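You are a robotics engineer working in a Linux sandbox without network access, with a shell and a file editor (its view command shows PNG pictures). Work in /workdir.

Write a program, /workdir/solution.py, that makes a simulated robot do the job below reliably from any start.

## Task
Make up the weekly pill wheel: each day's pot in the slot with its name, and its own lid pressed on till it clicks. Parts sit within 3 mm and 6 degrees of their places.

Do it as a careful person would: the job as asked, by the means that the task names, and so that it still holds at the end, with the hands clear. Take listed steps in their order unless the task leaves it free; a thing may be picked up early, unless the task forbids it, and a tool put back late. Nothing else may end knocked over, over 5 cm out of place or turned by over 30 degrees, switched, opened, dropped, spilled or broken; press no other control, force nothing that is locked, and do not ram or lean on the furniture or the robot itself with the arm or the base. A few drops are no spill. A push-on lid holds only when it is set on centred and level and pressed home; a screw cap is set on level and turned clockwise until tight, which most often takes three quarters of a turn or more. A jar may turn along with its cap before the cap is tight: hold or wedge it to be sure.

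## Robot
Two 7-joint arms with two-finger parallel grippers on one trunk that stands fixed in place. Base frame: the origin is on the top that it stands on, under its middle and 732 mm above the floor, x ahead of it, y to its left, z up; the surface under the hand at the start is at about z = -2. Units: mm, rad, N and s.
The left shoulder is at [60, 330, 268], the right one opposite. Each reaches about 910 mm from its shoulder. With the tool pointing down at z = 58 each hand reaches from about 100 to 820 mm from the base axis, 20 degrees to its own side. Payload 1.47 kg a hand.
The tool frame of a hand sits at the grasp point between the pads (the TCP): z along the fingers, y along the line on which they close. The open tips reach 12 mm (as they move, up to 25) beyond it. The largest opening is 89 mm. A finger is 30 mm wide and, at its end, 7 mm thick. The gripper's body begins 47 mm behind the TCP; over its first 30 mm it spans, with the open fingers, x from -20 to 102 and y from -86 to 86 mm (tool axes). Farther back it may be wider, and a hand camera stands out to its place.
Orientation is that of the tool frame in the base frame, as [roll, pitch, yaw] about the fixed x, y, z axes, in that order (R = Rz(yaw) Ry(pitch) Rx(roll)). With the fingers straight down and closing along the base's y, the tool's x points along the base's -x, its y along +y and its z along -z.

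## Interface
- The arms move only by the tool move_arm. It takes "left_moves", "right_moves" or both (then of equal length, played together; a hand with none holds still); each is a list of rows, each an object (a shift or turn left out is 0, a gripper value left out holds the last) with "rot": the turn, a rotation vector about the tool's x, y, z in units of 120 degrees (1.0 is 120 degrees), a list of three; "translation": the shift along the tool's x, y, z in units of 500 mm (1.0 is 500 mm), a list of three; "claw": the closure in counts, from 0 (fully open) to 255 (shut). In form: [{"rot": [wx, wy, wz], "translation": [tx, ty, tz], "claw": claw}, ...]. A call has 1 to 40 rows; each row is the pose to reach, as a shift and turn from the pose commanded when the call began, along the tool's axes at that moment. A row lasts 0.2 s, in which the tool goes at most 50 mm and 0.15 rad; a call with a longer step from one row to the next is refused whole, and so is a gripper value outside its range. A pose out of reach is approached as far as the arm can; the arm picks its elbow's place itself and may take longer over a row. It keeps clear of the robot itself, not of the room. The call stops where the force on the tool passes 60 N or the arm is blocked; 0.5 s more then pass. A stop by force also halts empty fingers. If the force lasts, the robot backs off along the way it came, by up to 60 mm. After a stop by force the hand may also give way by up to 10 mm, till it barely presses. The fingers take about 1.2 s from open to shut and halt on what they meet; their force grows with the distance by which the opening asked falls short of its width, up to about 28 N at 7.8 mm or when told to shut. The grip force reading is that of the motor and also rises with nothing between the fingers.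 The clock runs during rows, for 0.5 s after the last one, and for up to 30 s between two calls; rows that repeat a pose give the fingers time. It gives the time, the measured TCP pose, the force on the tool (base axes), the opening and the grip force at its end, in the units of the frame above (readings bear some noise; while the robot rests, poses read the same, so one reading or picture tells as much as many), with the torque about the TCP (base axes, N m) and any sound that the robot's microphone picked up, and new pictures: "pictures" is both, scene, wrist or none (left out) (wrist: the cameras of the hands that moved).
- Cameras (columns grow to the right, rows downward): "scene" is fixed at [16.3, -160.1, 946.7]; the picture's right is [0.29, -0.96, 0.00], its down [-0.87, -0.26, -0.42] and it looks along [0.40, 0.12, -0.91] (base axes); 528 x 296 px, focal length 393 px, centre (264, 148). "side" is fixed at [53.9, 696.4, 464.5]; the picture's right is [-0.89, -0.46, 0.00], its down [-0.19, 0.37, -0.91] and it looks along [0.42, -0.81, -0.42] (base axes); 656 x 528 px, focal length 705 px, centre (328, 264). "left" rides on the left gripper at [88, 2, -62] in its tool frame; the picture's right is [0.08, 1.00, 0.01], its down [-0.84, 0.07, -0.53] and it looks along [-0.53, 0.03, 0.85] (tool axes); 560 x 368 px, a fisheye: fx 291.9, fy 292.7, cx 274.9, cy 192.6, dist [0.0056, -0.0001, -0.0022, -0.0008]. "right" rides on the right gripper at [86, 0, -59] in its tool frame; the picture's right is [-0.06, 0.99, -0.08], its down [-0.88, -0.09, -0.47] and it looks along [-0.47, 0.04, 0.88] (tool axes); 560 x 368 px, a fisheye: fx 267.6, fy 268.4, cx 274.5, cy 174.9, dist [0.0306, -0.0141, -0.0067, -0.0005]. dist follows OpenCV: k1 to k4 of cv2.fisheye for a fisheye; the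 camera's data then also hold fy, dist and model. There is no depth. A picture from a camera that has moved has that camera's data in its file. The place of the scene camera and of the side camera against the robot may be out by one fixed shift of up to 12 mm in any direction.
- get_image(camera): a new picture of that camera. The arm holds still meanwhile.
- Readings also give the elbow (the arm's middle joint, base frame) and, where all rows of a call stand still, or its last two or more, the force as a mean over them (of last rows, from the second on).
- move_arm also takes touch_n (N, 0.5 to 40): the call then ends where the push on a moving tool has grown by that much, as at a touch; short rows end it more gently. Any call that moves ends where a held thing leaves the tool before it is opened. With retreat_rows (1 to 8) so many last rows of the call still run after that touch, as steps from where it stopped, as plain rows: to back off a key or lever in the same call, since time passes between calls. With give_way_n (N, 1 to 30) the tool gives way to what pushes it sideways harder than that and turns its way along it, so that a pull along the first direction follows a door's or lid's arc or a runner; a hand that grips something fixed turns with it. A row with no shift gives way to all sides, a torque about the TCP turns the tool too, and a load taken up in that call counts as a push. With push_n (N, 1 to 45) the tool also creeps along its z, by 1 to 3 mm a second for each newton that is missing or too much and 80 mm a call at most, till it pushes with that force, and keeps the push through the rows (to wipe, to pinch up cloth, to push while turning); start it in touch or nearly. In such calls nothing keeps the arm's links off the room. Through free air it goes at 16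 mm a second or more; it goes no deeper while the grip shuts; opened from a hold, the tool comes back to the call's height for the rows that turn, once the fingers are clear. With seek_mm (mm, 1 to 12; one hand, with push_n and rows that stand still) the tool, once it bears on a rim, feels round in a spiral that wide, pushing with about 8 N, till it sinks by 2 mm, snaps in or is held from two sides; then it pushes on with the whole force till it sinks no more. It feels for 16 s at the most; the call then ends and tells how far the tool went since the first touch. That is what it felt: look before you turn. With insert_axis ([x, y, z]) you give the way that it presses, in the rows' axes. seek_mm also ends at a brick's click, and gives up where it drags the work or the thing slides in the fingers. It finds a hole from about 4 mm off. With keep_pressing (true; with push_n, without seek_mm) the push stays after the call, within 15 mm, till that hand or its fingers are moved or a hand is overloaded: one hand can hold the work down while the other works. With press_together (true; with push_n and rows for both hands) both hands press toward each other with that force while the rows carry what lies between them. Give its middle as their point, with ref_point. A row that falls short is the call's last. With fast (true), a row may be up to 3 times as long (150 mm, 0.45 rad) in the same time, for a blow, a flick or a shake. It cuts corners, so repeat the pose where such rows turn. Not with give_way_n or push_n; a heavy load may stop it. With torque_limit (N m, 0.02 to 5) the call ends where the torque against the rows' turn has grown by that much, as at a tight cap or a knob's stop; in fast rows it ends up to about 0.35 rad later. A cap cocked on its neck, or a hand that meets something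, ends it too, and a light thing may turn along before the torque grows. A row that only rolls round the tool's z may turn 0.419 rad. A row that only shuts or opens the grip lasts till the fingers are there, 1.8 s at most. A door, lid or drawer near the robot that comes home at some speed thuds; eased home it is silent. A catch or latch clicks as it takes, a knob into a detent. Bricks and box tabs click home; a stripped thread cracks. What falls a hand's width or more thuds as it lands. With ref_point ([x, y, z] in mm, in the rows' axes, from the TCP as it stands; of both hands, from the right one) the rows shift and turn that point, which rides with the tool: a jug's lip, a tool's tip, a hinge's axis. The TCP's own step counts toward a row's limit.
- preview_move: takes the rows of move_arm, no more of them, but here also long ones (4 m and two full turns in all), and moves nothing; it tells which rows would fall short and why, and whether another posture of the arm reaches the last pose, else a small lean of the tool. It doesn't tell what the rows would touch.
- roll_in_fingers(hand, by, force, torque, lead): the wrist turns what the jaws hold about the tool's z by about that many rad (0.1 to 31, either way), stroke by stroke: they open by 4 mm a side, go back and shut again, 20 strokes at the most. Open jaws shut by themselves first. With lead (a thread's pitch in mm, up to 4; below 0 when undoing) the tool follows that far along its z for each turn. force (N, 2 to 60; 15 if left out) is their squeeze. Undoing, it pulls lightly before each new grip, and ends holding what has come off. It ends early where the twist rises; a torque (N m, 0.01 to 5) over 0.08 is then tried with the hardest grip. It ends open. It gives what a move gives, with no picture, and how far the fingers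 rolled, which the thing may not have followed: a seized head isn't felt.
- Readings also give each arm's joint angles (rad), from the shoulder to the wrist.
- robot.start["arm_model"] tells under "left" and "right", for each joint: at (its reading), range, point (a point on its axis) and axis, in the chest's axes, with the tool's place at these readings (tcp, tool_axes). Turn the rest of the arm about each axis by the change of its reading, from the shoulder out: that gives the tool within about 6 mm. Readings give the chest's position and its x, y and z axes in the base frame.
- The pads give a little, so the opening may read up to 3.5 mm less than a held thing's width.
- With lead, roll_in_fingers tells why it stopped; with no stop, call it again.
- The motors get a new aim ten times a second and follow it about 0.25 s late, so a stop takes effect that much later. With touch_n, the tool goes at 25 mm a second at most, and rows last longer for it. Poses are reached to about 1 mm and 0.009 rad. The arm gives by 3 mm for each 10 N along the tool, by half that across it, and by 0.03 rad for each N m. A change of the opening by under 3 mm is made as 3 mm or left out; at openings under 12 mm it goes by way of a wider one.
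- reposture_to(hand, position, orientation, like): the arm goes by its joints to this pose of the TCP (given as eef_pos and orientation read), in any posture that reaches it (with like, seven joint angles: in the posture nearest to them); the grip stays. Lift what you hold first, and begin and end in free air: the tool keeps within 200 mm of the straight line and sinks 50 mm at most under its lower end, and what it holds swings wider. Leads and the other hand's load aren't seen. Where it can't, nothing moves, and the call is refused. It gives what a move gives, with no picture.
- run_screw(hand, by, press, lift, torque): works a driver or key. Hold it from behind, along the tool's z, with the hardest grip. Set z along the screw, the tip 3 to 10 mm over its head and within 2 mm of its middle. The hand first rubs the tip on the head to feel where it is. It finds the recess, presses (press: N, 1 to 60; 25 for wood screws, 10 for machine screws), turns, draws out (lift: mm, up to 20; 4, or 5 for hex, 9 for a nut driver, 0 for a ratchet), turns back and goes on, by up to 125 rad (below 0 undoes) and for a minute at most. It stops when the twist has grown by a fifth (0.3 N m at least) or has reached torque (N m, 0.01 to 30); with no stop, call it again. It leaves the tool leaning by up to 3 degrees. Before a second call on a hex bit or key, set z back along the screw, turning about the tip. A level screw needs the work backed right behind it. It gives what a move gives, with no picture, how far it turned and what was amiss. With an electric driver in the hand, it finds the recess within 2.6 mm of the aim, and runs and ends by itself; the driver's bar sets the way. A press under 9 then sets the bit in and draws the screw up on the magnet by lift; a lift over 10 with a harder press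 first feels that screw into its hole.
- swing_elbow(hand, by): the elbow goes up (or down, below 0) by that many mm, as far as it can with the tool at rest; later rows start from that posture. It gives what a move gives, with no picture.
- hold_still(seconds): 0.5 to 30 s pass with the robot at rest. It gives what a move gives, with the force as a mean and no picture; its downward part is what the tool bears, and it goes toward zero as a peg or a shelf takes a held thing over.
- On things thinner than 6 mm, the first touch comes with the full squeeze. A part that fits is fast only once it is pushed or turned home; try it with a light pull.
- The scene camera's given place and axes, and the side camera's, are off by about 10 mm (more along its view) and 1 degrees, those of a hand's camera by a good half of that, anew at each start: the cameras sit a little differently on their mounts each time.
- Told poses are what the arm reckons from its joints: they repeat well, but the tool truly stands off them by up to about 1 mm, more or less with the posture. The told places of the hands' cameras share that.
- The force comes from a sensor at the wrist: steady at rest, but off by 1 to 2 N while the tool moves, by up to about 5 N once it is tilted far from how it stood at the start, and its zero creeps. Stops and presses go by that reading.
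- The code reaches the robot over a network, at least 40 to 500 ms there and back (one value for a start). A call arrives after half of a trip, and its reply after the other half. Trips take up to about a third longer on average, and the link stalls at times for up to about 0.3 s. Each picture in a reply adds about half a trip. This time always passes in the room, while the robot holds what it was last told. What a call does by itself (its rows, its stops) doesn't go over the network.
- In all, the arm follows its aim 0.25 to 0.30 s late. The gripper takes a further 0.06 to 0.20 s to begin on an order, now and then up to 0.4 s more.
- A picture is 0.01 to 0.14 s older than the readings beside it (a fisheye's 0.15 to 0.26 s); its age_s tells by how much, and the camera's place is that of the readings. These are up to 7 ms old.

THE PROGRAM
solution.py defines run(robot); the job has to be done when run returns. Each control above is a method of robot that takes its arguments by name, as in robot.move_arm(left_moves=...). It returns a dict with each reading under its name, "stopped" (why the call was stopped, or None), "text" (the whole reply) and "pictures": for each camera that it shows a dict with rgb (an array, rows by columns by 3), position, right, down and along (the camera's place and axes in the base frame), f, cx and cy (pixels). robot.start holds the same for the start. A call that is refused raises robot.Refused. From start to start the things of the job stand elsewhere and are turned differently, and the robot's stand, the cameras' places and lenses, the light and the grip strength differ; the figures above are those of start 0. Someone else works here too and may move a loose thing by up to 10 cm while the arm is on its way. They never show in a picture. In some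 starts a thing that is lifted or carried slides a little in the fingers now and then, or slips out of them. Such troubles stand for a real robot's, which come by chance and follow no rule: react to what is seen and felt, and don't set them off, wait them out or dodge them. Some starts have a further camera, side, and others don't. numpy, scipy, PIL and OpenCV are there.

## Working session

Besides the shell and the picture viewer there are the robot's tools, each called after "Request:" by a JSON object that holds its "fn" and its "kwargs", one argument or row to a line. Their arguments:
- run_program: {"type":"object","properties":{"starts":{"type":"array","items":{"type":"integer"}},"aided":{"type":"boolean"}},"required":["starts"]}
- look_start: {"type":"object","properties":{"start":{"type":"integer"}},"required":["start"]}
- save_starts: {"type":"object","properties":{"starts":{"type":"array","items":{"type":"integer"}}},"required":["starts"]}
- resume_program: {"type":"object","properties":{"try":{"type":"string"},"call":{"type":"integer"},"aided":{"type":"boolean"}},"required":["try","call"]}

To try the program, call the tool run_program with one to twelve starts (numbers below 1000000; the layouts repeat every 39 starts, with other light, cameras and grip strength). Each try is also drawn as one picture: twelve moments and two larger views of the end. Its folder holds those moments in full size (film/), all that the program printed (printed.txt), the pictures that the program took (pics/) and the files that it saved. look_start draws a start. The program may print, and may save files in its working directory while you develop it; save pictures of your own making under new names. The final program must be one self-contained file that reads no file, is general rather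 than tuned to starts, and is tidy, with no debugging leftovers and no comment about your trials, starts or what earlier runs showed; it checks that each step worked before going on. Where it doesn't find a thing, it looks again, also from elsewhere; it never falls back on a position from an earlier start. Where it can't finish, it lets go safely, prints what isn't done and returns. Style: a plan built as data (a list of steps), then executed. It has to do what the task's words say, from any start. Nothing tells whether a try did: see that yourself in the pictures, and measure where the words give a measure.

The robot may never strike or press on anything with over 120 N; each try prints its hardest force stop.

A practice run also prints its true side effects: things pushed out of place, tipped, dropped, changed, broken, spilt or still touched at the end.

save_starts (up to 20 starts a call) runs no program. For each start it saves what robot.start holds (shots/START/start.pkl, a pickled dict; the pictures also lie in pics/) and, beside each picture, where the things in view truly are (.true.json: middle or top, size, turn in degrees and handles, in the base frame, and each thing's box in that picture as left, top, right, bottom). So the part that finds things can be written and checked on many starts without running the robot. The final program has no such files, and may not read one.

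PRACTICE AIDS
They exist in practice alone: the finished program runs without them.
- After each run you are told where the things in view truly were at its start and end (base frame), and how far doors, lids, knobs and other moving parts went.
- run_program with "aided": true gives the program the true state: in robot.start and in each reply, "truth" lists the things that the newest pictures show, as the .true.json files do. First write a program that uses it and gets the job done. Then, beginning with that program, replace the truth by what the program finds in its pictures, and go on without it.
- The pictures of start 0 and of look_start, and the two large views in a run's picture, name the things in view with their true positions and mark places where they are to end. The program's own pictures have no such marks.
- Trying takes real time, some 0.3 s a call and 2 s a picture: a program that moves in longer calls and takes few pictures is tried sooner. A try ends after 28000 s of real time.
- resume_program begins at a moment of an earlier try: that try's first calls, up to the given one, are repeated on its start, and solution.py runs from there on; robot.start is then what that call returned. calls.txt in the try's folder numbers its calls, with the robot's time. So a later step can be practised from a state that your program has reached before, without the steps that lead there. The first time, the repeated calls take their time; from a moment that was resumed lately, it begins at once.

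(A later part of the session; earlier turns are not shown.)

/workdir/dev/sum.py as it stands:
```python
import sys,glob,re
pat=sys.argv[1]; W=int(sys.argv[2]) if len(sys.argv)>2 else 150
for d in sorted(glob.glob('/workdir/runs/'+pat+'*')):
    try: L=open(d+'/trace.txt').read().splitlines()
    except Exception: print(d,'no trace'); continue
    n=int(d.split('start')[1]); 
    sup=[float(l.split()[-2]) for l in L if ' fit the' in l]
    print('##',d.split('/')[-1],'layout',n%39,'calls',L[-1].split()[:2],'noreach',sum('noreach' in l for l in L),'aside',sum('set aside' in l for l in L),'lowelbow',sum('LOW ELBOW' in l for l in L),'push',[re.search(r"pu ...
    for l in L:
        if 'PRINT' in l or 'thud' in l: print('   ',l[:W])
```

Request:
{"fn": "run_program", "kwargs": {
  "starts": [78,80,81,82,83,84,85,86,87,88,90,94]
}}

```text
start 78: the program ran to its end; ended at 723 s after 418 calls; force stops 0; side effects: none; picture: runs/011_start78/film.png
truly, at the start (base frame, mm): pill wheel base middle [364.0, -32.0, 15.0], turned -81.0 degrees; monday pot middle [397.0, 291.0, 20.0], turned 90.0 degrees; tuesday pot middle [228.0, 106.0, 18.0], turned 13.0 degrees; wednesday pot middle [503.0, 254.0, 17.0], turned 76.0 degrees; thursday pot middle [464.0, 132.0, 20.0], turned -72.0 degrees; friday pot middle [151.0, 242.0, 14.0], turned 75.0 degrees; saturday pot middle [394.0, 153.0, 20.0], turned -79.0 degrees; sunday pot middle [333.0, 117.0, 20.0], turned -87.0 degrees; monday lid middle [336.0, -198.0, 15.0], turned -92.0 degrees; tuesday lid middle [348.0, -367.0, 9.0], turned 2.0 degrees; wednesday lid middle [254.0, -158.0, 15.0], turned 24.0 degrees; thursday lid middle [487.0, -139.0, 12.0], turned -62.0 degrees; friday lid middle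 [325.0, -301.0, 15.0], turned 81.0 degrees; saturday lid middle [240.0, -360.0, 9.0], turned -127.0 degrees; sunday lid middle [448.0, -250.0, 15.0], turned -6.0 degrees; white pot board middle [363.0, 198.0, 1.0], turned -89.0 degrees
truly, at the end (base frame, mm): pill wheel base middle [364.0, -31.0, 15.0], turned -81.0 degrees; monday pot middle [322.0, -37.0, 38.0], turned -81.0 degrees; tuesday pot middle [333.0, -2.0, 38.0], turned -133.0 degrees; wednesday pot middle [368.0, 12.0, 38.0], turned 176.0 degrees; thursday pot middle [400.0, -6.0, 38.0], turned 124.0 degrees; friday pot middle [169.0, 62.0, 14.0], turned 51.0 degrees; saturday pot middle [381.0, -71.0, 38.0], turned 22.0 degrees; sunday pot middle [343.0, -68.0, 38.0], turned -30.0 degrees; monday lid middle [322.0, -37.0, 59.0], turned -82.0 degrees; tuesday lid middle [333.0, -2.0, 59.0], turned -133.0 degrees; wednesday lid middle [368.0, 12.0, 59.0], turned 176.0 degrees; thursday lid middle [487.0, -139.0, 12.0], turned -62.0 degrees; friday lid middle [325.0, -301.0, 15.0], turned 81.0 degrees; saturday lid middle [381.0, -71.0, 59.0], turned 22.0 degrees; sunday lid middle [448.0, -250.0, 15.0], turned -6.0 degrees; filter cap middle [284.0, -537.0, 17.0], turned -85.0 degrees
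203 seat the Friday pot: the Friday pot was not where it had been seen
211 seat the Friday pot: the right arm has no clear way to its goal
227 seat the Friday pot: the right arm fell short of its goal
239 seat the Friday pot: the right arm was stopped on its way
252 seat the Friday pot: the Friday pot was not where it had been seen
264 seat the Saturday pot: the right arm was stopped on its way
282 seat the Saturday pot: the Saturday pot was not where it had been seen
383 click the Thursday lid on: the Thursday lid is out of reach
383 click the Thursday lid on: the Thursday lid is out of reach
383 click the Thursday lid on: the Thursday lid is out of reach
383 click the Thursday lid on: the Thursday lid is out of reach
383 click the Thursday lid on: the Thursday lid is out of reach
416 click the Sunday lid on: the Sunday lid was not where it had been seen
416 click the Sunday lid on: the Sunday lid is out of reach
416 click the Sunday lid on: the Sunday lid is out of reach
416 click the Sunday lid on: the Sunday lid is out of reach
416 click the Sunday lid on: the Sunday lid is out of reach
418 Not done: seat the Friday pot; click the Thursday lid on; click the Friday lid on; click the Sunday lid on

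start 80: the program ran to its end; ended at 737 s after 430 calls; force stops 0; side effects: none; picture: runs/011_start80/film.png
truly, at the start (base frame, mm): pill wheel base middle [367.0, -89.0, 13.0], turned -25.0 degrees; monday pot middle [530.0, 240.0, 12.0], turned 147.0 degrees; tuesday pot middle [279.0, 93.0, 18.0], turned -38.0 degrees; wednesday pot middle [484.0, 177.0, 18.0], turned -99.0 degrees; thursday pot middle [252.0, -331.0, 18.0], turned 78.0 degrees; friday pot middle [253.0, 202.0, 17.0], turned -171.0 degrees; saturday pot middle [355.0, 86.0, 18.0], turned 5.0 degrees; sunday pot middle [359.0, 202.0, 18.0], turned -103.0 degrees; monday lid middle [313.0, -360.0, 13.0], turned -101.0 degrees; tuesday lid middle [205.0, -394.0, 8.0], turned -57.0 degrees; wednesday lid middle [259.0, -226.0, 13.0], turned -67.0 degrees; thursday lid middle [366.0, -420.0, 8.0], turned 29.0 degrees; friday lid middle [453.0, 45.0, 13.0], turned 44.0 degrees; saturday lid middle [155.0, -255.0, 11.0], turned -136.0 degrees; sunday lid middle [343.0, -248.0, 13.0], turned -94.0 degrees; white pot board middle [381.0, 150.0, 0.0], turned -101.0 degrees
truly, at the end (base frame, mm): pill wheel base middle [429.0, -91.0, 13.0], turned -23.0 degrees; monday pot middle [414.0, -128.0, 35.0], turned -23.0 degrees; tuesday pot middle [391.0, -101.0, 35.0], turned -74.0 degrees; wednesday pot middle [397.0, -66.0, 35.0], turned -126.0 degrees; thursday pot middle [427.0, -50.0, 35.0], turned -177.0 degrees; friday pot middle [459.0, -64.0, 35.0], turned 131.0 degrees; saturday pot middle [469.0, -97.0, 35.0], turned 80.0 degrees; sunday pot middle [449.0, -126.0, 35.0], turned 29.0 degrees; monday lid middle [414.0, -128.0, 54.0], turned -23.0 degrees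; tuesday lid middle [391.0, -101.0, 54.0], turned -74.0 degrees; wednesday lid middle [397.0, -66.0, 54.0], turned -126.0 degrees; thursday lid middle [427.0, -50.0, 54.0], turned -177.0 degrees; friday lid middle [459.0, -64.0, 54.0], turned 131.0 degrees; saturday lid middle [155.0, -255.0, 11.0], turned -136.0 degrees; sunday lid middle [449.0, -126.0, 54.0], turned 28.0 degrees; carrying handle middle [282.0, -581.0, 25.0], turned -96.0 degrees
241 click the Monday lid on: the Monday lid did not go into the pot's mouth
273 click the Tuesday lid on: the fingers did not get down round the Tuesday lid
296 click the Tuesday lid on: the right arm was stopped on its way
307 click the Tuesday lid on: the Tuesday lid was not where it had been seen
379 click the Friday lid on: the Friday lid did not go into the pot's mouth
407 click the Saturday lid on: the Saturday lid is out of reach
407 click the Saturday lid on: the Saturday lid is out of reach
407 click the Saturday lid on: the Saturday lid is out of reach
407 click the Saturday lid on: the Saturday lid is out of reach
407 click the Saturday lid on: the Saturday lid is out of reach
430 Not done: click the Saturday lid on

start 81: the program ran to its end; ended at 504 s after 339 calls; force stops 0; side effects: none; picture: runs/011_start81/film.png
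truly, at the start (base frame, mm): pill wheel base middle [348.0, 48.0, 13.0], turned -89.0 degrees; monday pot middle [450.0, 379.0, 14.0], turned -65.0 degrees; tuesday pot middle [206.0, 184.0, 15.0], turned -85.0 degrees; wednesday pot middle [455.0, 307.0, 18.0], turned -91.0 degrees; thursday pot middle [311.0, 325.0, 18.0], turned -96.0 degrees; friday pot middle [208.0, 349.0, 15.0], turned 17.0 degrees; saturday pot middle [418.0, 178.0, 18.0], turned 11.0 degrees; sunday pot middle [464.0, -126.0, 18.0], turned -93.0 degrees; monday lid middle [420.0, -274.0, 13.0], turned -35.0 degrees; tuesday lid middle [346.0, -102.0, 13.0], turned 25.0 degrees; wednesday lid middle [188.0, -104.0, 7.0], turned -134.0 degrees; thursday lid middle [309.0, 223.0, 13.0], turned -81.0 degrees; friday lid middle [305.0, -300.0, 7.0], turned -76.0 degrees; saturday lid middle [234.0, -232.0, 13.0], turned -92.0 degrees; sunday lid middle [182.0, -232.0, 7.0], turned 95.0 degrees; white pot board middle [355.0, 267.0, 0.0], turned -94.0 degrees
truly, at the end (base frame, mm): pill wheel base middle [348.0, 48.0, 13.0], turned -89.0 degrees; monday pot middle [307.0, 48.0, 35.0], turned -89.0 degrees; tuesday pot middle [322.0, 81.0, 35.0], turned -141.0 degrees; wednesday pot middle [357.0, 89.0, 35.0], turned 168.0 degrees; thursday pot middle [384.0, 67.0, 35.0], turned 116.0 degrees; friday pot middle [386.0, 32.0, 35.0], turned 65.0 degrees; saturday pot middle [358.0, 8.0, 35.0], turned 14.0 degrees; sunday pot middle [323.0, 15.0, 35.0], turned -38.0 degrees; monday lid middle [307.0, 48.0, 55.0], turned -89.0 degrees; tuesday lid middle [322.0, 81.0, 55.0], turned -140.0 degrees; wednesday lid middle [188.0, -104.0, 7.0], turned -134.0 degrees; thursday lid middle [309.0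, 223.0, 13.0], turned -81.0 degrees; friday lid middle [386.0, 32.0, 55.0], turned 65.0 degrees; saturday lid middle [358.0, 8.0, 55.0], turned 13.0 degrees; sunday lid middle [323.0, 15.0, 55.0], turned -38.0 degrees; muslin cloth middle [276.0, 507.0, 19.0], its own corners [[297.0, 514.0, -3.0], [257.0, 397.0, -3.0], [344.0, 454.0, -3.0], [281.0, 632.0, -3.0]], 25% lying open
139 seat the Thursday pot: the fingers did not get down round the Thursday pot
276 click the Wednesday lid on: the Wednesday lid was not where it had been seen
276 click the Wednesday lid on: the Wednesday lid is out of reach
276 click the Wednesday lid on: the Wednesday lid is out of reach
276 click the Wednesday lid on: the Wednesday lid is out of reach
276 click the Wednesday lid on: the Wednesday lid is out of reach
276 click the Thursday lid on: the Thursday lid is out of reach
276 click the Thursday lid on: the Thursday lid is out of reach
276 click the Thursday lid on: the Thursday lid is out of reach
276 click the Thursday lid on: the Thursday lid is out of reach
276 click the Thursday lid on: the Thursday lid is out of reach
339 Not done: click the Wednesday lid on; click the Thursday lid on

start 82: the program ran to its end; ended at 744 s after 441 calls; force stops 0; side effects: none; picture: runs/011_start82/film.png
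truly, at the start (base frame, mm): pill wheel base middle [357.0, 63.0, 7.0], turned -108.0 degrees; monday pot middle [453.0, 316.0, 13.0], turned -93.0 degrees; tuesday pot middle [302.0, 361.0, 13.0], turned -141.0 degrees; wednesday pot middle [488.0, 381.0, 9.0], turned 133.0 degrees; thursday pot middle [363.0, 237.0, 13.0], turned -42.0 degrees; friday pot middle [351.0, -116.0, 13.0], turned -89.0 degrees; saturday pot middle [428.0, 215.0, 13.0], turned 130.0 degrees; sunday pot middle [551.0, 343.0, 13.0], turned 56.0 degrees; monday lid middle [287.0, -58.0, 8.0], turned 75.0 degrees; tuesday lid middle [165.0, -204.0, 8.0], turned -35.0 degrees; wednesday lid middle [284.0, 208.0, 8.0], turned 66.0 degrees; thursday lid middle [415.0, -102.0, 8.0], turned -44.0 degrees; friday lid middle [314.0, -242.0, 8.0], turned 41.0 degrees; saturday lid middle [230.0, -264.0, 2.0], turned 174.0 degrees; sunday lid middle [438.0, -223.0, 4.0], turned -37.0 degrees; pill wheel leaflet middle [626.0, -17.0, 120.0], turned -105.0 degrees
truly, at the end (base frame, mm): pill wheel base middle [358.0, 63.0, 7.0], turned -108.0 degrees; monday pot middle [318.0, 76.0, 30.0], turned -108.0 degrees; tuesday pot middle [343.0, 102.0, 30.0], turned -160.0 degrees; wednesday pot middle [379.0, 100.0, 30.0], turned 149.0 degrees; thursday pot middle [400.0, 69.0, 30.0], turned 98.0 degrees; friday pot middle [388.0, 34.0, 30.0], turned 46.0 degrees; saturday pot middle [354.0, 20.0, 30.0], turned -5.0 degrees; sunday pot middle [322.0, 40.0, 30.0], turned -57.0 degrees; monday lid middle [318.0, 76.0, 50.0], turned -108.0 degrees; tuesday lid middle [343.0, 102.0, 50.0], turned -159.0 degrees; wednesday lid middle [379.0, 100.0, 50.0], turned 149.0 degrees; thursday lid middle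 [400.0, 69.0, 50.0], turned 97.0 degrees; friday lid middle [388.0, 34.0, 50.0], turned 46.0 degrees; saturday lid middle [354.0, 20.0, 50.0], turned -5.0 degrees; sunday lid middle [322.0, 40.0, 50.0], turned -57.0 degrees; saline vial middle [252.0, -519.0, 25.0], turned -114.0 degrees
219 click the Monday lid on: the Monday lid did not click
247 click the Monday lid on: the Monday lid did not click
314 click the Wednesday lid on: the Wednesday lid did not click
336 click the Wednesday lid on: the Wednesday lid was not where it had been seen
441 The pill wheel is made up.

start 83: the program ran to its end; ended at 668 s after 393 calls; force stops 0; side effects: none; picture: runs/011_start83/film.png
truly, at the start (base frame, mm): pill wheel base middle [396.0, 39.0, 16.0], turned 15.0 degrees; monday pot middle [469.0, 161.0, 22.0], turned -32.0 degrees; tuesday pot middle [385.0, 339.0, 22.0], turned 15.0 degrees; wednesday pot middle [520.0, 370.0, 15.0], turned -160.0 degrees; thursday pot middle [330.0, -108.0, 22.0], turned -149.0 degrees; friday pot middle [154.0, 269.0, 15.0], turned -87.0 degrees; saturday pot middle [396.0, 206.0, 22.0], turned -82.0 degrees; sunday pot middle [326.0, 198.0, 22.0], turned 99.0 degrees; monday lid middle [245.0, 172.0, 17.0], turned -116.0 degrees; tuesday lid middle [210.0, -229.0, 13.0], turned 28.0 degrees; wednesday lid middle [213.0, -136.0, 13.0], turned 175.0 degrees; thursday lid middle [443.0, -100.0, 17.0], turned 26.0 degrees; friday lid middle [481.0, -257.0, 17.0], turned 55.0 degrees; saturday lid middle [215.0, -306.0, 10.0], turned 26.0 degrees; sunday lid middle [391.0, -305.0, 14.0], turned -12.0 degrees; carrying handle middle [400.0, -470.0, 27.0], turned -64.0 degrees
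truly, at the end (base frame, mm): pill wheel base middle [311.0, 20.0, 16.0], turned 16.0 degrees; monday pot middle [323.0, -22.0, 39.0], turned 16.0 degrees; tuesday pot middle [287.0, -16.0, 39.0], turned -36.0 degrees; wednesday pot middle [269.0, 17.0, 39.0], turned -87.0 degrees; thursday pot middle [283.0, 52.0, 39.0], turned -139.0 degrees; friday pot middle [319.0, 62.0, 39.0], turned 170.0 degrees; saturday pot middle [349.0, 41.0, 39.0], turned 118.0 degrees; sunday pot middle [351.0, 3.0, 39.0], turned 67.0 degrees; monday lid middle [323.0, -22.0, 61.0], turned 16.0 degrees; tuesday lid middle [287.0, -16.0, 61.0], turned -36.0 degrees; wednesday lid middle [269.0, 17.0, 61.0], turned -87.0 degrees; thursday lid middle [283.0, 52.0, 61.0], turned -139.0 degrees; friday lid middle [319.0, 62.0, 61.0], turned 170.0 degrees; saturday lid middle [215.0, -306.0, 10.0], turned 26.0 degrees; sunday lid middle [391.0, -305.0, 14.0], turned -12.0 degrees; jet cone middle [256.0, -473.0, 23.0], turned -64.0 degrees
391 click the Saturday lid on: the Saturday lid is out of reach
391 click the Saturday lid on: the Saturday lid is out of reach
391 click the Saturday lid on: the Saturday lid is out of reach
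391 click the Saturday lid on: the Saturday lid is out of reach
391 click the Saturday lid on: the Saturday lid is out of reach
391 click the Sunday lid on: the Sunday lid is out of reach
391 click the Sunday lid on: the Sunday lid is out of reach
391 click the Sunday lid on: the Sunday lid is out of reach
391 click the Sunday lid on: the Sunday lid is out of reach
391 click the Sunday lid on: the Sunday lid is out of reach
393 Not done: click the Saturday lid on; click the Sunday lid on

start 84: the program ran to its end; ended at 960 s after 498 calls; force stops 0; side effects: none; picture: runs/011_start84/film.png
truly, at the start (base frame, mm): pill wheel base middle [210.0, 86.0, 17.0], turned 155.0 degrees; monday pot middle [329.0, 397.0, 22.0], turned 81.0 degrees; tuesday pot middle [195.0, 253.0, 22.0], turned -78.0 degrees; wednesday pot middle [409.0, 354.0, 22.0], turned -87.0 degrees; thursday pot middle [259.0, 257.0, 22.0], turned 89.0 degrees; friday pot middle [178.0, 335.0, 22.0], turned -106.0 degrees; saturday pot middle [339.0, 254.0, 22.0], turned -91.0 degrees; sunday pot middle [243.0, 363.0, 22.0], turned -105.0 degrees; monday lid middle [451.0, -170.0, 17.0], turned 27.0 degrees; tuesday lid middle [416.0, -57.0, 17.0], turned 45.0 degrees; wednesday lid middle [199.0, -98.0, 17.0], turned -92.0 degrees; thursday lid middle [240.0, -228.0, 17.0], turned 23.0 degrees; friday lid middle [342.0, -268.0, 13.0], turned 104.0 degrees; saturday lid middle [179.0, -195.0, 17.0], turned 89.0 degrees; sunday lid middle [350.0, -61.0, 17.0], turned -95.0 degrees; pill wheel leaflet middle [574.0, 87.0, 138.0], turned -90.0 degrees
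truly, at the end (base frame, mm): pill wheel base middle [211.0, 86.0, 17.0], turned 155.0 degrees; monday pot middle [230.0, 126.0, 42.0], turned 155.0 degrees; tuesday pot middle [255.0, 96.0, 42.0], turned 103.0 degrees; wednesday pot middle [246.0, 56.0, 42.0], turned 52.0 degrees; thursday pot middle [212.0, 40.0, 42.0], turned 1.0 degrees; friday pot middle [176.0, 58.0, 42.0], turned -51.0 degrees; saturday pot middle [167.0, 96.0, 42.0], turned -102.0 degrees; sunday pot middle [191.0, 127.0, 42.0], turned -154.0 degrees; monday lid middle [230.0, 126.0, 64.0], turned 155.0 degrees; tuesday lid middle [255.0, 96.0, 64.0], turned 103.0 degrees; wednesday lid middle [246.0, 56.0, 64.0], turned 52.0 degrees; thursday lid middle [212.0, 40.0, 64.0], turned 1.0 degrees; friday lid middle [176.0, 58.0, 64.0], turned -51.0 degrees; saturday lid middle [167.0, 96.0, 64.0], turned -102.0 degrees; sunday lid middle [191.0, 127.0, 64.0], turned -153.0 degrees; nose piece middle [250.0, -527.0, 25.0], turned -110.0 degrees
109 seat the Tuesday pot: the Tuesday pot was not where it had been seen
138 seat the Wednesday pot: the left arm was stopped on its way
149 seat the Wednesday pot: the Wednesday pot was not where it had been seen
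191 seat the Friday pot: the fingers did not get down round the Friday pot
207 seat the Friday pot: the fingers did not get down round the Friday pot
222 seat the Friday pot: the fingers did not get down round the Friday pot
431 click the Saturday lid on: the Saturday lid was not where it had been seen
498 The pill wheel is made up.

start 85: the program ran to its end; ended at 610 s after 423 calls; force stops 0; side effects: none; picture: runs/011_start85/film.png
truly, at the start (base frame, mm): pill wheel base middle [376.0, 83.0, 12.0], turned -76.0 degrees; monday pot middle [529.0, 414.0, 17.0], turned -73.0 degrees; tuesday pot middle [532.0, 341.0, 17.0], turned 104.0 degrees; wednesday pot middle [449.0, 227.0, 17.0], turned 58.0 degrees; thursday pot middle [507.0, 220.0, 17.0], turned 97.0 degrees; friday pot middle [317.0, -58.0, 17.0], turned -70.0 degrees; saturday pot middle [387.0, -83.0, 17.0], turned 96.0 degrees; sunday pot middle [206.0, -191.0, 17.0], turned 2.0 degrees; monday lid middle [479.0, -53.0, 12.0], turned 1.0 degrees; tuesday lid middle [345.0, 255.0, 12.0], turned 79.0 degrees; wednesday lid middle [207.0, -42.0, 9.0], turned 44.0 degrees; thursday lid middle [475.0, -193.0, 12.0], turned -75.0 degrees; friday lid middle [416.0, -214.0, 12.0], turned 64.0 degrees; saturday lid middle [465.0, 406.0, 12.0], turned -92.0 degrees; sunday lid middle [303.0, 428.0, 12.0], turned -128.0 degrees; grey lid board middle [347.0, -116.0, -1.0], turned -97.0 degrees
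truly, at the end (base frame, mm): pill wheel base middle [377.0, 83.0, 12.0], turned -76.0 degrees; monday pot middle [339.0, 73.0, 33.0], turned -76.0 degrees; tuesday pot middle [345.0, 107.0, 33.0], turned -128.0 degrees; wednesday pot middle [376.0, 123.0, 33.0], turned -179.0 degrees; thursday pot middle [407.0, 109.0, 33.0], turned 130.0 degrees; friday pot middle [417.0, 76.0, 33.0], turned 78.0 degrees; saturday pot middle [395.0, 47.0, 33.0], turned 27.0 degrees; sunday pot middle [361.0, 46.0, 33.0], turned -25.0 degrees; monday lid middle [339.0, 73.0, 53.0], turned -76.0 degrees; tuesday lid middle [345.0, 107.0, 53.0], turned -128.0 degrees; wednesday lid middle [376.0, 123.0, 53.0], turned -179.0 degrees; thursday lid middle [407.0, 109.0, 53.0], turned 130.0 degrees; friday lid middle [417.0, 76.0, 53.0], turned 78.0 degrees; saturday lid middle [395.0, 47.0, 53.0], turned 27.0 degrees; sunday lid middle [361.0, 46.0, 53.0], turned -25.0 degrees; saline vial middle [322.0, -461.0, 31.0], turned -126.0 degrees
303 click the Friday lid on: the Friday lid did not go into the pot's mouth
325 click the Friday lid on: the Friday lid did not go into the pot's mouth
347 click the Friday lid on: the Friday lid did not go into the pot's mouth
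423 The pill wheel is made up.

start 86: the program ran to its end; ended at 601 s after 416 calls; force stops 0; side effects: none; picture: runs/011_start86/film.png
truly, at the start (base frame, mm): pill wheel base middle [382.0, 112.0, 9.0], turned -108.0 degrees; monday pot middle [520.0, 192.0, 10.0], turned 172.0 degrees; tuesday pot middle [256.0, 286.0, 11.0], turned -105.0 degrees; wednesday pot middle [391.0, -217.0, 13.0], turned 33.0 degrees; thursday pot middle [463.0, -43.0, 13.0], turned 102.0 degrees; friday pot middle [187.0, 360.0, 8.0], turned -7.0 degrees; saturday pot middle [433.0, 255.0, 13.0], turned 39.0 degrees; sunday pot middle [452.0, 439.0, 11.0], turned -61.0 degrees; monday lid middle [358.0, 399.0, 9.0], turned 173.0 degrees; tuesday lid middle [300.0, -205.0, 9.0], turned -28.0 degrees; wednesday lid middle [457.0, -208.0, 9.0], turned 142.0 degrees; thursday lid middle [519.0, 389.0, 9.0], turned 82.0 degrees; friday lid middle [218.0, -217.0, 8.0], turned 41.0 degrees; saturday lid middle [234.0, -74.0, 9.0], turned 85.0 degrees; sunday lid middle [404.0, -87.0, 9.0], turned 180.0 degrees; grey lid board middle [353.0, -123.0, -4.0], turned -96.0 degrees
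truly, at the end (base frame, mm): pill wheel base middle [386.0, 111.0, 9.0], turned -109.0 degrees; monday pot middle [348.0, 124.0, 30.0], turned -109.0 degrees; tuesday pot middle [373.0, 148.0, 30.0], turned -161.0 degrees; wednesday pot middle [407.0, 145.0, 30.0], turned 148.0 degrees; thursday pot middle [426.0, 115.0, 30.0], turned 96.0 degrees; friday pot middle [415.0, 82.0, 30.0], turned 45.0 degrees; saturday pot middle [382.0, 71.0, 30.0], turned -6.0 degrees; sunday pot middle [352.0, 89.0, 30.0], turned -58.0 degrees; monday lid middle [348.0, 124.0, 50.0], turned -109.0 degrees; tuesday lid middle [373.0, 148.0, 50.0], turned -161.0 degrees; wednesday lid middle [407.0, 145.0, 50.0], turned 148.0 degrees; thursday lid middle [426.0, 115.0, 50.0], turned 96.0 degrees; friday lid middle [415.0, 82.0, 50.0], turned 45.0 degrees; saturday lid middle [382.0, 71.0, 50.0], turned -7.0 degrees; sunday lid middle [352.0, 89.0, 50.0], turned -58.0 degrees; nose piece middle [265.0, -471.0, 19.0], turned -94.0 degrees
153 seat the Wednesday pot: the fingers did not get down round the Wednesday pot
179 seat the Thursday pot: the fingers did not get down round the Thursday pot
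416 The pill wheel is made up.

start 87: the program ran to its end; ended at 555 s after 385 calls; force stops 0; side effects: none; picture: runs/011_start87/film.png
truly, at the start (base frame, mm): pill wheel base middle [328.0, -150.0, 11.0], turned -103.0 degrees; monday pot middle [470.0, -5.0, 16.0], turned 86.0 degrees; tuesday pot middle [248.0, 53.0, 16.0], turned -90.0 degrees; wednesday pot middle [453.0, 166.0, 14.0], turned 88.0 degrees; thursday pot middle [303.0, 17.0, 16.0], turned 98.0 degrees; friday pot middle [223.0, 143.0, 14.0], turned 149.0 degrees; saturday pot middle [377.0, 32.0, 16.0], turned -98.0 degrees; sunday pot middle [519.0, 152.0, 10.0], turned 152.0 degrees; monday lid middle [274.0, -442.0, 11.0], turned -19.0 degrees; tuesday lid middle [366.0, -458.0, 11.0], turned -69.0 degrees; wednesday lid middle [262.0, -290.0, 11.0], turned -148.0 degrees; thursday lid middle [383.0, -314.0, 11.0], turned 82.0 degrees; friday lid middle [205.0, -409.0, 11.0], turned -118.0 degrees; saturday lid middle [101.0, -435.0, 7.0], turned 64.0 degrees; sunday lid middle [336.0, -293.0, 11.0], turned 52.0 degrees; pill wheel leaflet middle [577.0, -179.0, 131.0], turned -101.0 degrees
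truly, at the end (base frame, mm): pill wheel base middle [329.0, -151.0, 11.0], turned -103.0 degrees; monday pot middle [290.0, -142.0, 32.0], turned -103.0 degrees; tuesday pot middle [312.0, -114.0, 32.0], turned -154.0 degrees; wednesday pot middle [346.0, -114.0, 32.0], turned 154.0 degrees; thursday pot middle [368.0, -141.0, 32.0], turned 103.0 degrees; friday pot middle [361.0, -175.0, 32.0], turned 51.0 degrees; saturday pot middle [329.0, -190.0, 32.0], turned 0.0 degrees; sunday pot middle [297.0, -176.0, 32.0], turned -51.0 degrees; monday lid middle [290.0, -142.0, 52.0], turned -103.0 degrees; tuesday lid middle [312.0, -114.0, 52.0], turned -155.0 degrees; wednesday lid middle [346.0, -114.0, 52.0], turned 154.0 degrees; thursday lid middle [368.0, -141.0, 52.0], turned 103.0 degrees; friday lid middle [361.0, -175.0, 52.0], turned 51.0 degrees; saturday lid middle [329.0, -190.0, 52.0], turned -1.0 degrees; sunday lid middle [297.0, -176.0, 52.0], turned -53.0 degrees; saline vial middle [214.0, -591.0, 31.0], turned -95.0 degrees
193 seat the Sunday pot: the fingers did not get down round the Sunday pot
286 click the Thursday lid on: the Thursday lid did not go into the pot's mouth
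385 The pill wheel is made up.

start 88: the program ran to its end; ended at 669 s after 353 calls; force stops 0; side effects: none; picture: runs/011_start88/film.png
truly, at the start (base frame, mm): pill wheel base middle [359.0, 82.0, 15.0], turned -106.0 degrees; monday pot middle [488.0, 405.0, 17.0], turned -82.0 degrees; tuesday pot middle [574.0, 351.0, 20.0], turned -158.0 degrees; wednesday pot middle [380.0, 235.0, 20.0], turned -15.0 degrees; thursday pot middle [517.0, 202.0, 20.0], turned -176.0 degrees; friday pot middle [288.0, 357.0, 20.0], turned 99.0 degrees; saturday pot middle [454.0, 203.0, 20.0], turned 0.0 degrees; sunday pot middle [396.0, 372.0, 20.0], turned 88.0 degrees; monday lid middle [388.0, -245.0, 15.0], turned 19.0 degrees; tuesday lid middle [266.0, -248.0, 9.0], turned -155.0 degrees; wednesday lid middle [227.0, -39.0, 15.0], turned 136.0 degrees; thursday lid middle [420.0, -115.0, 15.0], turned -112.0 degrees; friday lid middle [144.0, -168.0, 12.0], turned 92.0 degrees; saturday lid middle [198.0, -154.0, 15.0], turned -105.0 degrees; sunday lid middle [353.0, -98.0, 15.0], turned -97.0 degrees; grey lid board middle [309.0, -134.0, 1.0], turned -104.0 degrees
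truly, at the end (base frame, mm): pill wheel base middle [359.0, 82.0, 15.0], turned -106.0 degrees; monday pot middle [318.0, 94.0, 38.0], turned -106.0 degrees; tuesday pot middle [343.0, 123.0, 38.0], turned -157.0 degrees; wednesday pot middle [381.0, 120.0, 38.0], turned 152.0 degrees; thursday pot middle [402.0, 91.0, 38.0], turned 100.0 degrees; friday pot middle [393.0, 54.0, 38.0], turned 49.0 degrees; saturday pot middle [358.0, 38.0, 38.0], turned -3.0 degrees; sunday pot middle [325.0, 57.0, 38.0], turned -54.0 degrees; monday lid middle [318.0, 94.0, 59.0], turned -105.0 degrees; tuesday lid middle [343.0, 123.0, 59.0], turned -157.0 degrees; wednesday lid middle [381.0, 120.0, 59.0], turned 152.0 degrees; thursday lid middle [402.0, 91.0, 59.0], turned 100.0 degrees; friday lid middle [393.0, 54.0, 59.0], turned 48.0 degrees; saturday lid middle [358.0, 38.0, 59.0], turned -3.0 degrees; sunday lid middle [325.0, 57.0, 59.0], turned -54.0 degrees; saline vial middle [299.0, -484.0, 34.0], turned -93.0 degrees
194 seat the Sunday pot: the Sunday pot was not where it had been seen
353 The pill wheel is made up.

start 90: the program ran to its end; ended at 506 s after 344 calls; force stops 0; side effects: none; picture: runs/011_start90/film.png
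truly, at the start (base frame, mm): pill wheel base middle [433.0, 259.0, 14.0], turned -118.0 degrees; monday pot middle [441.0, 83.0, 19.0], turned -6.0 degrees; tuesday pot middle [579.0, 534.0, 19.0], turned -179.0 degrees; wednesday pot middle [208.0, -6.0, 19.0], turned -51.0 degrees; thursday pot middle [488.0, 526.0, 19.0], turned 129.0 degrees; friday pot middle [268.0, 600.0, 13.0], turned 24.0 degrees; saturday pot middle [523.0, 394.0, 19.0], turned 144.0 degrees; sunday pot middle [347.0, -30.0, 19.0], turned 53.0 degrees; monday lid middle [394.0, 537.0, 14.0], turned -14.0 degrees; tuesday lid middle [298.0, 480.0, 14.0], turned -95.0 degrees; wednesday lid middle [246.0, 102.0, 14.0], turned -105.0 degrees; thursday lid middle [432.0, 422.0, 14.0], turned -81.0 degrees; friday lid middle [424.0, -90.0, 11.0], turned 141.0 degrees; saturday lid middle [285.0, -15.0, 14.0], turned -101.0 degrees; sunday lid middle [384.0, 73.0, 14.0], turned -95.0 degrees; white pot board middle [435.0, 489.0, 1.0], turned -102.0 degrees
truly, at the end (base frame, mm): pill wheel base middle [435.0, 258.0, 14.0], turned -119.0 degrees; monday pot middle [400.0, 278.0, 36.0], turned -119.0 degrees; tuesday pot middle [429.0, 300.0, 36.0], turned -170.0 degrees; wednesday pot middle [464.0, 289.0, 36.0], turned 138.0 degrees; thursday pot middle [477.0, 256.0, 36.0], turned 87.0 degrees; friday pot middle [460.0, 224.0, 36.0], turned 36.0 degrees; saturday pot middle [424.0, 218.0, 36.0], turned -16.0 degrees; sunday pot middle [397.0, 242.0, 36.0], turned -67.0 degrees; monday lid middle [400.0, 278.0, 57.0], turned -119.0 degrees; tuesday lid middle [429.0, 300.0, 57.0], turned -170.0 degrees; wednesday lid middle [464.0, 289.0, 57.0], turned 138.0 degrees; thursday lid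 middle [477.0, 256.0, 57.0], turned 87.0 degrees; friday lid middle [460.0, 224.0, 57.0], turned 35.0 degrees; saturday lid middle [424.0, 218.0, 57.0], turned -17.0 degrees; sunday lid middle [397.0, 242.0, 57.0], turned -67.0 degrees; nebuliser compressor middle [255.0, -551.0, 37.0], turned -145.0 degrees
344 The pill wheel is made up.

start 94: the program ran to its end; ended at 746 s after 424 calls; force stops 0; side effects: none; picture: runs/011_start94/film.png
truly, at the start (base frame, mm): pill wheel base middle [343.0, -3.0, 18.0], turned 90.0 degrees; monday pot middle [222.0, -333.0, 22.0], turned -28.0 degrees; tuesday pot middle [167.0, 205.0, 21.0], turned 110.0 degrees; wednesday pot middle [404.0, 276.0, 22.0], turned -89.0 degrees; thursday pot middle [376.0, 345.0, 19.0], turned 0.0 degrees; friday pot middle [393.0, -152.0, 22.0], turned 131.0 degrees; saturday pot middle [281.0, -189.0, 22.0], turned -89.0 degrees; sunday pot middle [269.0, 293.0, 22.0], turned -151.0 degrees; monday lid middle [319.0, 145.0, 17.0], turned 16.0 degrees; tuesday lid middle [394.0, -336.0, 17.0], turned 50.0 degrees; wednesday lid middle [183.0, -153.0, 17.0], turned -131.0 degrees; thursday lid middle [410.0, 143.0, 17.0], turned -5.0 degrees; friday lid middle [274.0, -301.0, 17.0], turned -74.0 degrees; saturday lid middle [150.0, -290.0, 11.0], turned -88.0 degrees; sunday lid middle [193.0, 315.0, 17.0], turned 136.0 degrees; pill wheel leaflet middle [567.0, -24.0, 123.0], turned -90.0 degrees
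truly, at the end (base frame, mm): pill wheel base middle [344.0, -3.0, 18.0], turned 90.0 degrees; monday pot middle [389.0, -4.0, 41.0], turned 90.0 degrees; tuesday pot middle [373.0, -37.0, 41.0], turned 39.0 degrees; wednesday pot middle [335.0, -45.0, 41.0], turned -13.0 degrees; thursday pot middle [304.0, -21.0, 41.0], turned -64.0 degrees; friday pot middle [304.0, 18.0, 41.0], turned -116.0 degrees; saturday pot middle [335.0, 40.0, 41.0], turned -167.0 degrees; sunday pot middle [373.0, 32.0, 41.0], turned 142.0 degrees; monday lid middle [389.0, -4.0, 63.0], turned 91.0 degrees; tuesday lid middle [373.0, -37.0, 63.0], turned 39.0 degrees; wednesday lid middle [335.0, -45.0, 63.0], turned -13.0 degrees; thursday lid middle [304.0, -21.0, 63.0], turned -64.0 degrees; friday lid middle [304.0, 18.0, 63.0], turned -116.0 degrees; saturday lid middle [335.0, 40.0, 63.0], turned -167.0 degrees; sunday lid middle [373.0, 32.0, 63.0], turned 142.0 degrees; jet cone middle [265.0, -486.0, 25.0], turned -76.0 degrees
195 seat the Saturday pot: the Saturday pot was not where it had been seen
424 The pill wheel is made up.
```

```bash
cd /workdir; python3 dev/sum.py 011 | grep '##'; cat > dev/tr.sh <<'E'
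#!/bin/bash
# tr.sh run from to
awk -v a=$2 -v b=$3 '$1>=a && $1<=b' /workdir/runs/$1/trace.txt | sed -e 's/row \([0-9]*\) (\(left\|right\) hand): the force on the tool changed.*/TOUCH \1/' -e 's/ the / /' -e "s/{'\(touch\|push\)_n': \([0-9]*\)}/\1\2/" | cut -c1-${4:-170}
E
chmod +x dev/tr.sh; dev/tr.sh 011_start78 160 264 | grep -v wheel
```

```text
## 011_start78 layout 0 calls ['418', '723'] noreach 32 aside 2 lowelbow 0 push ['24', '24', '24', '24'] 1490
## 011_start80 layout 2 calls ['430', '737'] noreach 5 aside 3 lowelbow 0 push ['12', '12', '12', '12', '12', '12'] 1534
## 011_start81 layout 3 calls ['339', '504'] noreach 1 aside 1 lowelbow 0 push ['12', '12', '12'] 1145
## 011_start82 layout 4 calls ['441', '744'] noreach 0 aside 3 lowelbow 0 push ['12', '12', '12'] 1624
## 011_start83 layout 5 calls ['393', '668'] noreach 2 aside 1 lowelbow 4 push ['24', '24', '24', '24', '24'] 1425
## 011_start84 layout 6 calls ['498', '960'] noreach 26 aside 3 lowelbow 1 push ['24', '12', '24', '24', '24', '24', '24'] 1839
## 011_start85 layout 7 calls ['423', '610'] noreach 1 aside 3 lowelbow 0 push ['24', '24', '24', '24', '36', '24', '24'] 1411
## 011_start86 layout 8 calls ['416', '601'] noreach 6 aside 3 lowelbow 0 push ['24', '24', '12', '12', '12', '12', '12'] 1328
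## 011_start87 layout 9 calls ['385', '556'] noreach 0 aside 2 lowelbow 0 push ['12', '12'] 1286
## 011_start88 layout 10 calls ['353', '669'] noreach 0 aside 0 lowelbow 0 push [] 1398
## 011_start90 layout 12 calls ['344', '506'] noreach 0 aside 0 lowelbow 0 push ['24', '24', '24', '24', '24', '24', '24'] 1172
## 011_start94 layout 16 calls ['424', '746'] noreach 12 aside 3 lowelbow 0 push ['36', '24', '24', '24', '24', '24', '24'] 1573
160 290  move r 1  [0.79 -0.25 1.00] F [0.20 -0.30 0.20] gap 6.0   
162 292  fit Thursday pot [0.45 0.65 -0.44 0.87 -0.73 -0.05] 0.56 178
162 292 ===== seat Friday pot real 644
163 292  noreach r right hand would fall short: row 17, 18, 19 (row 17: arm would meet the other arm; short by 19.0 mm and 0.122 rad; another posture of the arm reaches t
164 292  noreach r right hand would fall short: row 17, 18, 19 (row 17: arm would meet the other arm; short by 19.0 mm and 0.122 rad; no clear posture reaches the last po
165 292  grasp right ('body', 0, 0, 0.15) False [151.08 242.61 28.64] tilt 1
167 298  fit Friday pot [0.05 -1.21 2.55 0.17 0.69 -0.22] 0.80 178
169 300  fit Friday pot [0.22 0.07 -0.00 0.01 -0.02 -0.10] 0.00 178
173 308  noreach l left hand would fall short: row 15 (row 15: arm would meet the robot's body; short by 25.0 mm and 0.14 rad; no clear posture reaches the last pose from
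174 308  noreach l left hand would fall short: row 17 (row 17: arm would meet the robot's body; short by 10.0 mm and 0.0 rad; no clear posture reaches the last pose from 
175 308  noreach l left hand would fall short: row 17 (row 17: arm would meet the robot's body; short by 10.0 mm and 0.0 rad; no clear posture reaches the last pose from 
176 308  noreach l left hand would fall short: row 17 (row 17: arm would meet the robot's body; short by 10.0 mm and 0.0 rad; no clear posture reaches the last pose from 
177 308  noreach l left hand would fall short: row 5, 6, 7, 8, 9, 10, 11, 12, 13, 14, 15, 16, 17 (row 5: arm would meet the robot's body; short by 12.0 mm and 0.052 rad; 
178 308  noreach l left hand would fall short: row 17, 18, 19 (row 17: arm would meet the robot's body; short by 13.0 mm and 0.0 rad; no clear posture reaches the last po
179 308  noreach l left hand would fall short: row 17, 18, 19 (row 17: arm would meet the robot's body; short by 13.0 mm and 0.0 rad; no clear posture reaches the last po
180 308  noreach l left hand would fall short: row 17, 18, 19 (row 17: arm would meet the robot's body; short by 13.0 mm and 0.0 rad; no clear posture reaches the last po
181 308  noreach l left hand would fall short: row 7, 8 (row 7: arm would meet the robot's body; short by 12.0 mm and 0.07 rad; no clear posture reaches the last pose fro
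182 308  noreach l left hand would fall short: row 11 (row 11: arm would meet the robot's body; short by 15.0 mm and 0.0 rad; no clear posture reaches the last pose from 
183 308  noreach l left hand would fall short: row 11 (row 11: arm would meet the robot's body; short by 15.0 mm and 0.0 rad; no clear posture reaches the last pose from 
184 308  noreach l left hand would fall short: row 11 (row 11: arm would meet the robot's body; short by 15.0 mm and 0.0 rad; no clear posture reaches the last pose from 
185 308  noreach l left hand would fall short: row 5, 6, 7, 8, 9 (row 5: arm would meet the robot's body; short by 33.0 mm and 0.122 rad; no clear posture reaches the las
186 308  noreach l left hand would fall short: row 10, 11, 12 (row 10: arm would meet the robot's body; short by 7.0 mm and 0.0 rad; no clear posture reaches the last pos
187 308  noreach l left hand would fall short: row 10, 11, 12 (row 10: arm would meet the robot's body; short by 7.0 mm and 0.0 rad; no clear posture reaches the last pos
188 308  noreach l left hand would fall short: row 10, 11, 12 (row 10: arm would meet the robot's body; short by 7.0 mm and 0.0 rad; no clear posture reaches the last pos
203 326  found Frpot [ 79 177  38   1] 0.63 | Sapot [394 156  31   0] 0.58 | Supot [333 117  35   0] 0.54 | Molid [ 336 -198   11    3] 0.70 | Tulid [ 347 -367    6    2]
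203 326 PRINT seat Friday pot: the Friday pot was not where it had been seen
204 326  noreach r right hand would fall short: row 10, 11, 12 (row 10: arm would meet the other arm; short by 7.0 mm and 0.017 rad; another posture of the arm reaches th
205 326  noreach r right hand would fall short: row 10, 11, 12 (row 10: arm would meet the other arm; short by 7.0 mm and 0.017 rad; no clear posture reaches the last pos
206 326  grasp right ('body', 0, 0, 0.15) False [79.06 177.15 37.76] tilt 1
208 357  fit Friday pot [-7.34 3.85 -1.15 5.26 -0.33 -0.72] 0.46 178
210 360  fit Friday pot [-0.57 0.31 -0.08 0.13 -0.33 -0.01] 0.41 178
211 362 PRINT seat Friday pot: the right arm has no clear way to its goal
212 362  noreach r right hand would fall short: row 2, 3, 4, 5, 6, 7, 8 (row 2: arm would meet the other arm; short by 31.0 mm and 0.0 rad; another posture of the arm rea
213 362  noreach r right hand would fall short: row 2, 3, 4, 5, 6, 7, 8 (row 2: arm would meet the other arm; short by 31.0 mm and 0.0 rad; another posture of the arm rea
214 362  noreach r right hand would fall short: row 2, 3, 4, 5, 6, 7 (row 2: arm would meet the other arm; short by 33.0 mm and 0.0 rad; another posture of the arm reache
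220 370  found Frpot [ 79 178  38   0] 0.62 | Sapot [393 156  32   1] 0.58 | Supot [333 117  36   1] 0.55 | Molid [ 336 -198   13    1] 0.75 | Tulid [ 347 -369    6    4]
221 370  noreach r right hand would fall short: row 10, 11, 12 (row 10: arm would meet the other arm; short by 8.0 mm and 0.017 rad; another posture of the arm reaches th
222 370  noreach r right hand would fall short: row 10, 11, 12 (row 10: arm would meet the other arm; short by 8.0 mm and 0.017 rad; no clear posture reaches the last pos
223 370  grasp right ('body', 0, 0, 0.15) False [79.28 177.54 38.13] tilt 0
225 389  fit Friday pot [-6.88 5.02 -5.21 -0.36 -0.53 -0.01] 0.71 178
226 391  move r 4  [-2.55 3.98 -23.82] F [0.40 -0.30 0.20] gap 47.3   
227 392  move r 2  [-2.43 3.96 -24.00] F [0.40 -0.20 0.20] gap 47.3   
227 392 PRINT seat Friday pot: the right arm fell short of its goal
229 394  grasp right ('body', 0, 0.15, 0.3) False [74.03 184.26 32.92] tilt 1
231 397  fit Friday pot [-0.98 -0.43 -1.65 -2.26 2.59 -0.20] 0.73 160
233 400  fit Friday pot [0.31 0.13 -0.19 0.52 0.61 -0.39] 0.72 178
233 400  fit Friday pot [-0.15 -0.32 -0.65 -0.11 0.15 0.27] 0.72 338
234 404  move r 12 touch4 [0.09 0.53 -0.20] F [0.60 -0.90 0.00] gap 51.2   
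235 405  move r 1  [0.20 0.37 -0.35] F [0.50 -1.10 0.00] gap 36.9   
236 407  set aside
237 407  fit Friday pot [-0.55 -0.86 0.04 -0.11 -0.04 -0.02] 0.21 163
237 407  fit Friday pot [-1.01 -0.69 -1.12 -1.29 -0.85 -2.76] 0.39 171
239 411  move r 6  [0.37 0.12 -0.22] F [0.30 -0.50 -0.50] gap 8.1  row 7 (right hand): held thing left the tool; the commanded pose is now the measured  
239 411 PRINT seat Friday pot: the right arm was stopped on its way
240 413  move r 1  [0.53 0.39 -0.17] F [0.60 -0.30 0.00] gap 51.5   
242 414  grasp right ('wall', 0, 0, 0) True [151.60 24.55 95.64] tilt 0
244 417  fit Friday pot [-1.38 3.19 -0.77 0.43 0.77 1.01] 0.00 178
246 422  move r 16  [0.65 0.77 2.00] F [0.30 -0.30 0.60] gap 0.0   
252 430  found Frpot [168  61  29   0] 0.75 | Sapot [393 156  32   1] 0.58 | Supot [333 117  36   1] 0.55 | Molid [ 336 -198   13    1] 0.75 | Tulid [ 347 -369    6    4]
252 430 PRINT seat Friday pot: the Friday pot was not where it had been seen
252 430 ===== seat Saturday pot real 949
253 430  noreach l left hand would fall short: row 18, 19, 20, 21, 22 (row 18: joint 6, 7 at its end (1 is at shoulder); short by 9.0 mm and 0.07 rad; another posture of 
254 430  noreach l left hand would fall short: row 6, 7, 8, 9, 10, 11, 12, 13, 14, 15, 16, 17 (row 6: joint 6, 7 at its end (1 is at shoulder); short by 4.0 mm and 0.07 r
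257 440  grasp right ('wall', 0, 0, 0) True [393.16 156.26 31.56] tilt 1
259 445  fit Saturday pot [-1.15 4.04 2.65 -0.31 0.76 0.14] 0.59 178
261 447  fit Saturday pot [0.07 -0.94 0.29 0.09 0.34 -0.44] 0.63 158
261 447  fit Saturday pot [0.15 0.89 0.80 0.89 0.35 0.31] 0.55 334
262 450  move r 10 touch4 [-0.91 -0.22 -0.24] F [0.10 -0.10 0.00] gap 6.0   
263 452  move r 1  [-0.78 -0.20 -0.43] F [0.00 0.00 0.20] gap 2.9   
264 455  move r 6  [0.25 -0.01 -0.60] F [0.20 -0.10 -0.10] gap 0.0  row 7 (right hand): held thing left the tool; the commanded pose is now the measured  
264 455 PRINT seat Saturday pot: the right arm was stopped on its way
```

```bash
cd /workdir && for r in 78 80 81 83; do echo "# $r"; grep -E "found|calib" runs/011_start$r/trace.txt | cut -c1-520 | awk 'NR<=3 || 1' | sed 's/  */ /g' | (head -3; echo ...; ) ; done; dev/tr.sh 011_start81 262 276 260| grep -v wheel;  dev/tr.sh 011_start78 404 416 260| grep -v wheel
```

```text
# 78
57 83 calib right [-0.71 3.33 -4.15 -0.51 0.13 0.33] 1.0015032794284313 [363.82 -32.47 22.89 -0.00 -0.00 -171.27]
77 116 calib left [-1.79 -7.62 -3.45 0.12 0.10 0.24] 1.001000988725015 [363.92 -32.52 21.91 -0.00 -0.00 -171.42]
77 116 found Mopot [398 291 35 1] 0.65 | Tupot [225 106 33 11] 0.80 | Wepot [508 252 32 14] 0.68 | Thpot [465 132 36 0] 0.58 | Frpot [151 243 29 1] 0.73 | Sapot [395 153 35 1] 0.57 | Supot [334 117 35 0] 0.69 | Molid [ 336 -198 11 1] 0.70 | Tulid [ 347 -367 6 2] 0.49 | Welid [ 254 -159 11 1] 0.70 | Thlid [ 487 -142 7 12] 0.65 | Frlid [ 324 -302 12 2] 0.60 | Salid [ 239 -360 6 2] 0.59 | Sulid [ 447 -251 12 1] 0.55
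...
# 80
57 82 calib right [2.98 -2.84 -6.19 0.25 -0.16 0.40] 0.9373047794636248 [366.94 -88.81 20.08 -0.00 -0.00 -115.14]
95 143 calib left [2.41 0.75 3.35 0.21 0.35 0.25] 0.9356508800252279 [428.80 -90.18 21.05 -0.00 -0.00 -112.88]
95 143 calib left [2.41 0.75 3.35 0.21 0.35 0.25] 0.9356508800252279 [428.80 -90.18 21.05 -0.00 -0.00 -112.88]
...
# 81
54 63 calib left [-0.53 2.62 8.58 0.13 0.72 -0.34] 0.953785858815891 [347.21 48.35 19.39 -0.00 -0.00 -179.32]
74 89 calib right [1.52 5.59 9.70 0.17 0.37 0.29] 0.9549094946531997 [347.25 48.20 20.94 -0.00 -0.00 -179.09]
74 89 found Mopot [451 382 30 10] 0.64 | Tupot [202 184 30 14] 0.82 | Wepot [456 307 33 1] 0.67 | Thpot [311 324 33 0] 0.63 | Frpot [205 349 30 11] 0.73 | Sapot [418 178 35 1] 0.63 | Supot [ 463 -125 34 1] 0.51 | Molid [ 419 -274 10 1] 0.55 | Tulid [ 346 -103 9 1] 0.60 | Welid [ 186 -105 3 1] 0.61 | Thlid [309 222 9 1] 0.66 | Frlid [ 305 -301 5 1] 0.63 | Salid [ 234 -232 10 0] 0.50 | Sulid [ 182 -233 5 2] 0.46
...
# 83
74 108 calib left [-2.93 -5.73 -4.39 0.08 -0.18 -0.02] 1.0022268040323608 [311.91 20.69 23.98 0.00 0.00 -74.37]
74 108 calib left [-2.93 -5.73 -4.39 0.08 -0.18 -0.02] 1.0022268040323608 [311.91 20.69 23.98 0.00 0.00 -74.37]
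94 140 calib right [-3.19 4.71 -6.05 0.26 0.15 0.52] 1.0026927090054176 [311.31 19.92 23.08 0.00 0.00 -74.00]
...
262 386  move r 4  [-0.43 -0.43 2.04] F [0.30 0.30 -0.30] gap 18.2   
263 386  fit Tuesday lid [0.61 -1.20 0.23 0.06 0.11 -0.06] 0.34 130
263 386 ===== click Wednesday lid on real 897
264 386  grasp right ('ends', 1, 0, 0) True [186.48 -105.46 3.28] tilt 1
265 390  move r 11  [0.10 1.67 2.81] F [-0.10 0.10 -0.50] gap 22.4   
266 391  move r 1  [-0.02 -0.22 0.45] F [-0.10 0.10 -0.40] gap 22.4   
267 391  fit Wednesday lid [-0.18 -0.51 -0.19 -0.98 0.43 -0.36] 0.65 125
269 393  fit Wednesday lid [0.46 -0.94 0.02 0.09 0.01 0.07] 0.42 107
276 398  found Welid [ 187 -105    8  178] 0.54 | Thlid [221  47  19 177] 0.47 | Frlid [ 305 -301    5    1] 0.63 | Salid [ 234 -232   10    2] 0.49 | Sulid [ 182 -233    5    2] 0.46
276 398 PRINT click Wednesday lid on: the Wednesday lid was not where it had been seen
276 398 PRINT click Wednesday lid on: the Wednesday lid is out of reach
276 398 PRINT click Wednesday lid on: the Wednesday lid is out of reach
276 398 PRINT click Wednesday lid on: the Wednesday lid is out of reach
276 398 PRINT click Wednesday lid on: the Wednesday lid is out of reach
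276 398 ===== click Thursday lid on real 928
276 398 PRINT click Thursday lid on: the Thursday lid is out of reach
276 398 PRINT click Thursday lid on: the Thursday lid is out of reach
276 398 PRINT click Thursday lid on: the Thursday lid is out of reach
276 398 PRINT click Thursday lid on: the Thursday lid is out of reach
276 398 PRINT click Thursday lid on: the Thursday lid is out of reach
276 398 ===== click Friday lid on real 930
404 700  fit Saturday lid [0.81 0.66 0.16 -0.41 0.94 0.65] 0.57 136
404 700 ===== click Sunday lid on real 1463
405 700  grasp right ('sides', 1, 0, 0) True [447.62 -253.96 6.13] tilt 2
407 703  fit Sunday lid [-1.35 -0.72 1.84 -0.86 -1.42 -0.51] 0.60 118
409 705  fit Sunday lid [0.87 -0.17 0.12 -0.01 -0.07 0.34] 0.44 101
416 715  found Frpot [168  61  29   0] 0.75 | Thlid [ 486 -141    7   14] 0.66 | Frlid [ 323 -303   10    2] 0.58 | Sulid [ 447 -251   14  180] 0.53
416 715 PRINT click Sunday lid on: the Sunday lid was not where it had been seen
416 715 PRINT click Sunday lid on: the Sunday lid is out of reach
416 715 PRINT click Sunday lid on: the Sunday lid is out of reach
416 715 PRINT click Sunday lid on: the Sunday lid is out of reach
416 715 PRINT click Sunday lid on: the Sunday lid is out of reach
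416 715 ===== take hands clear real 1490
```

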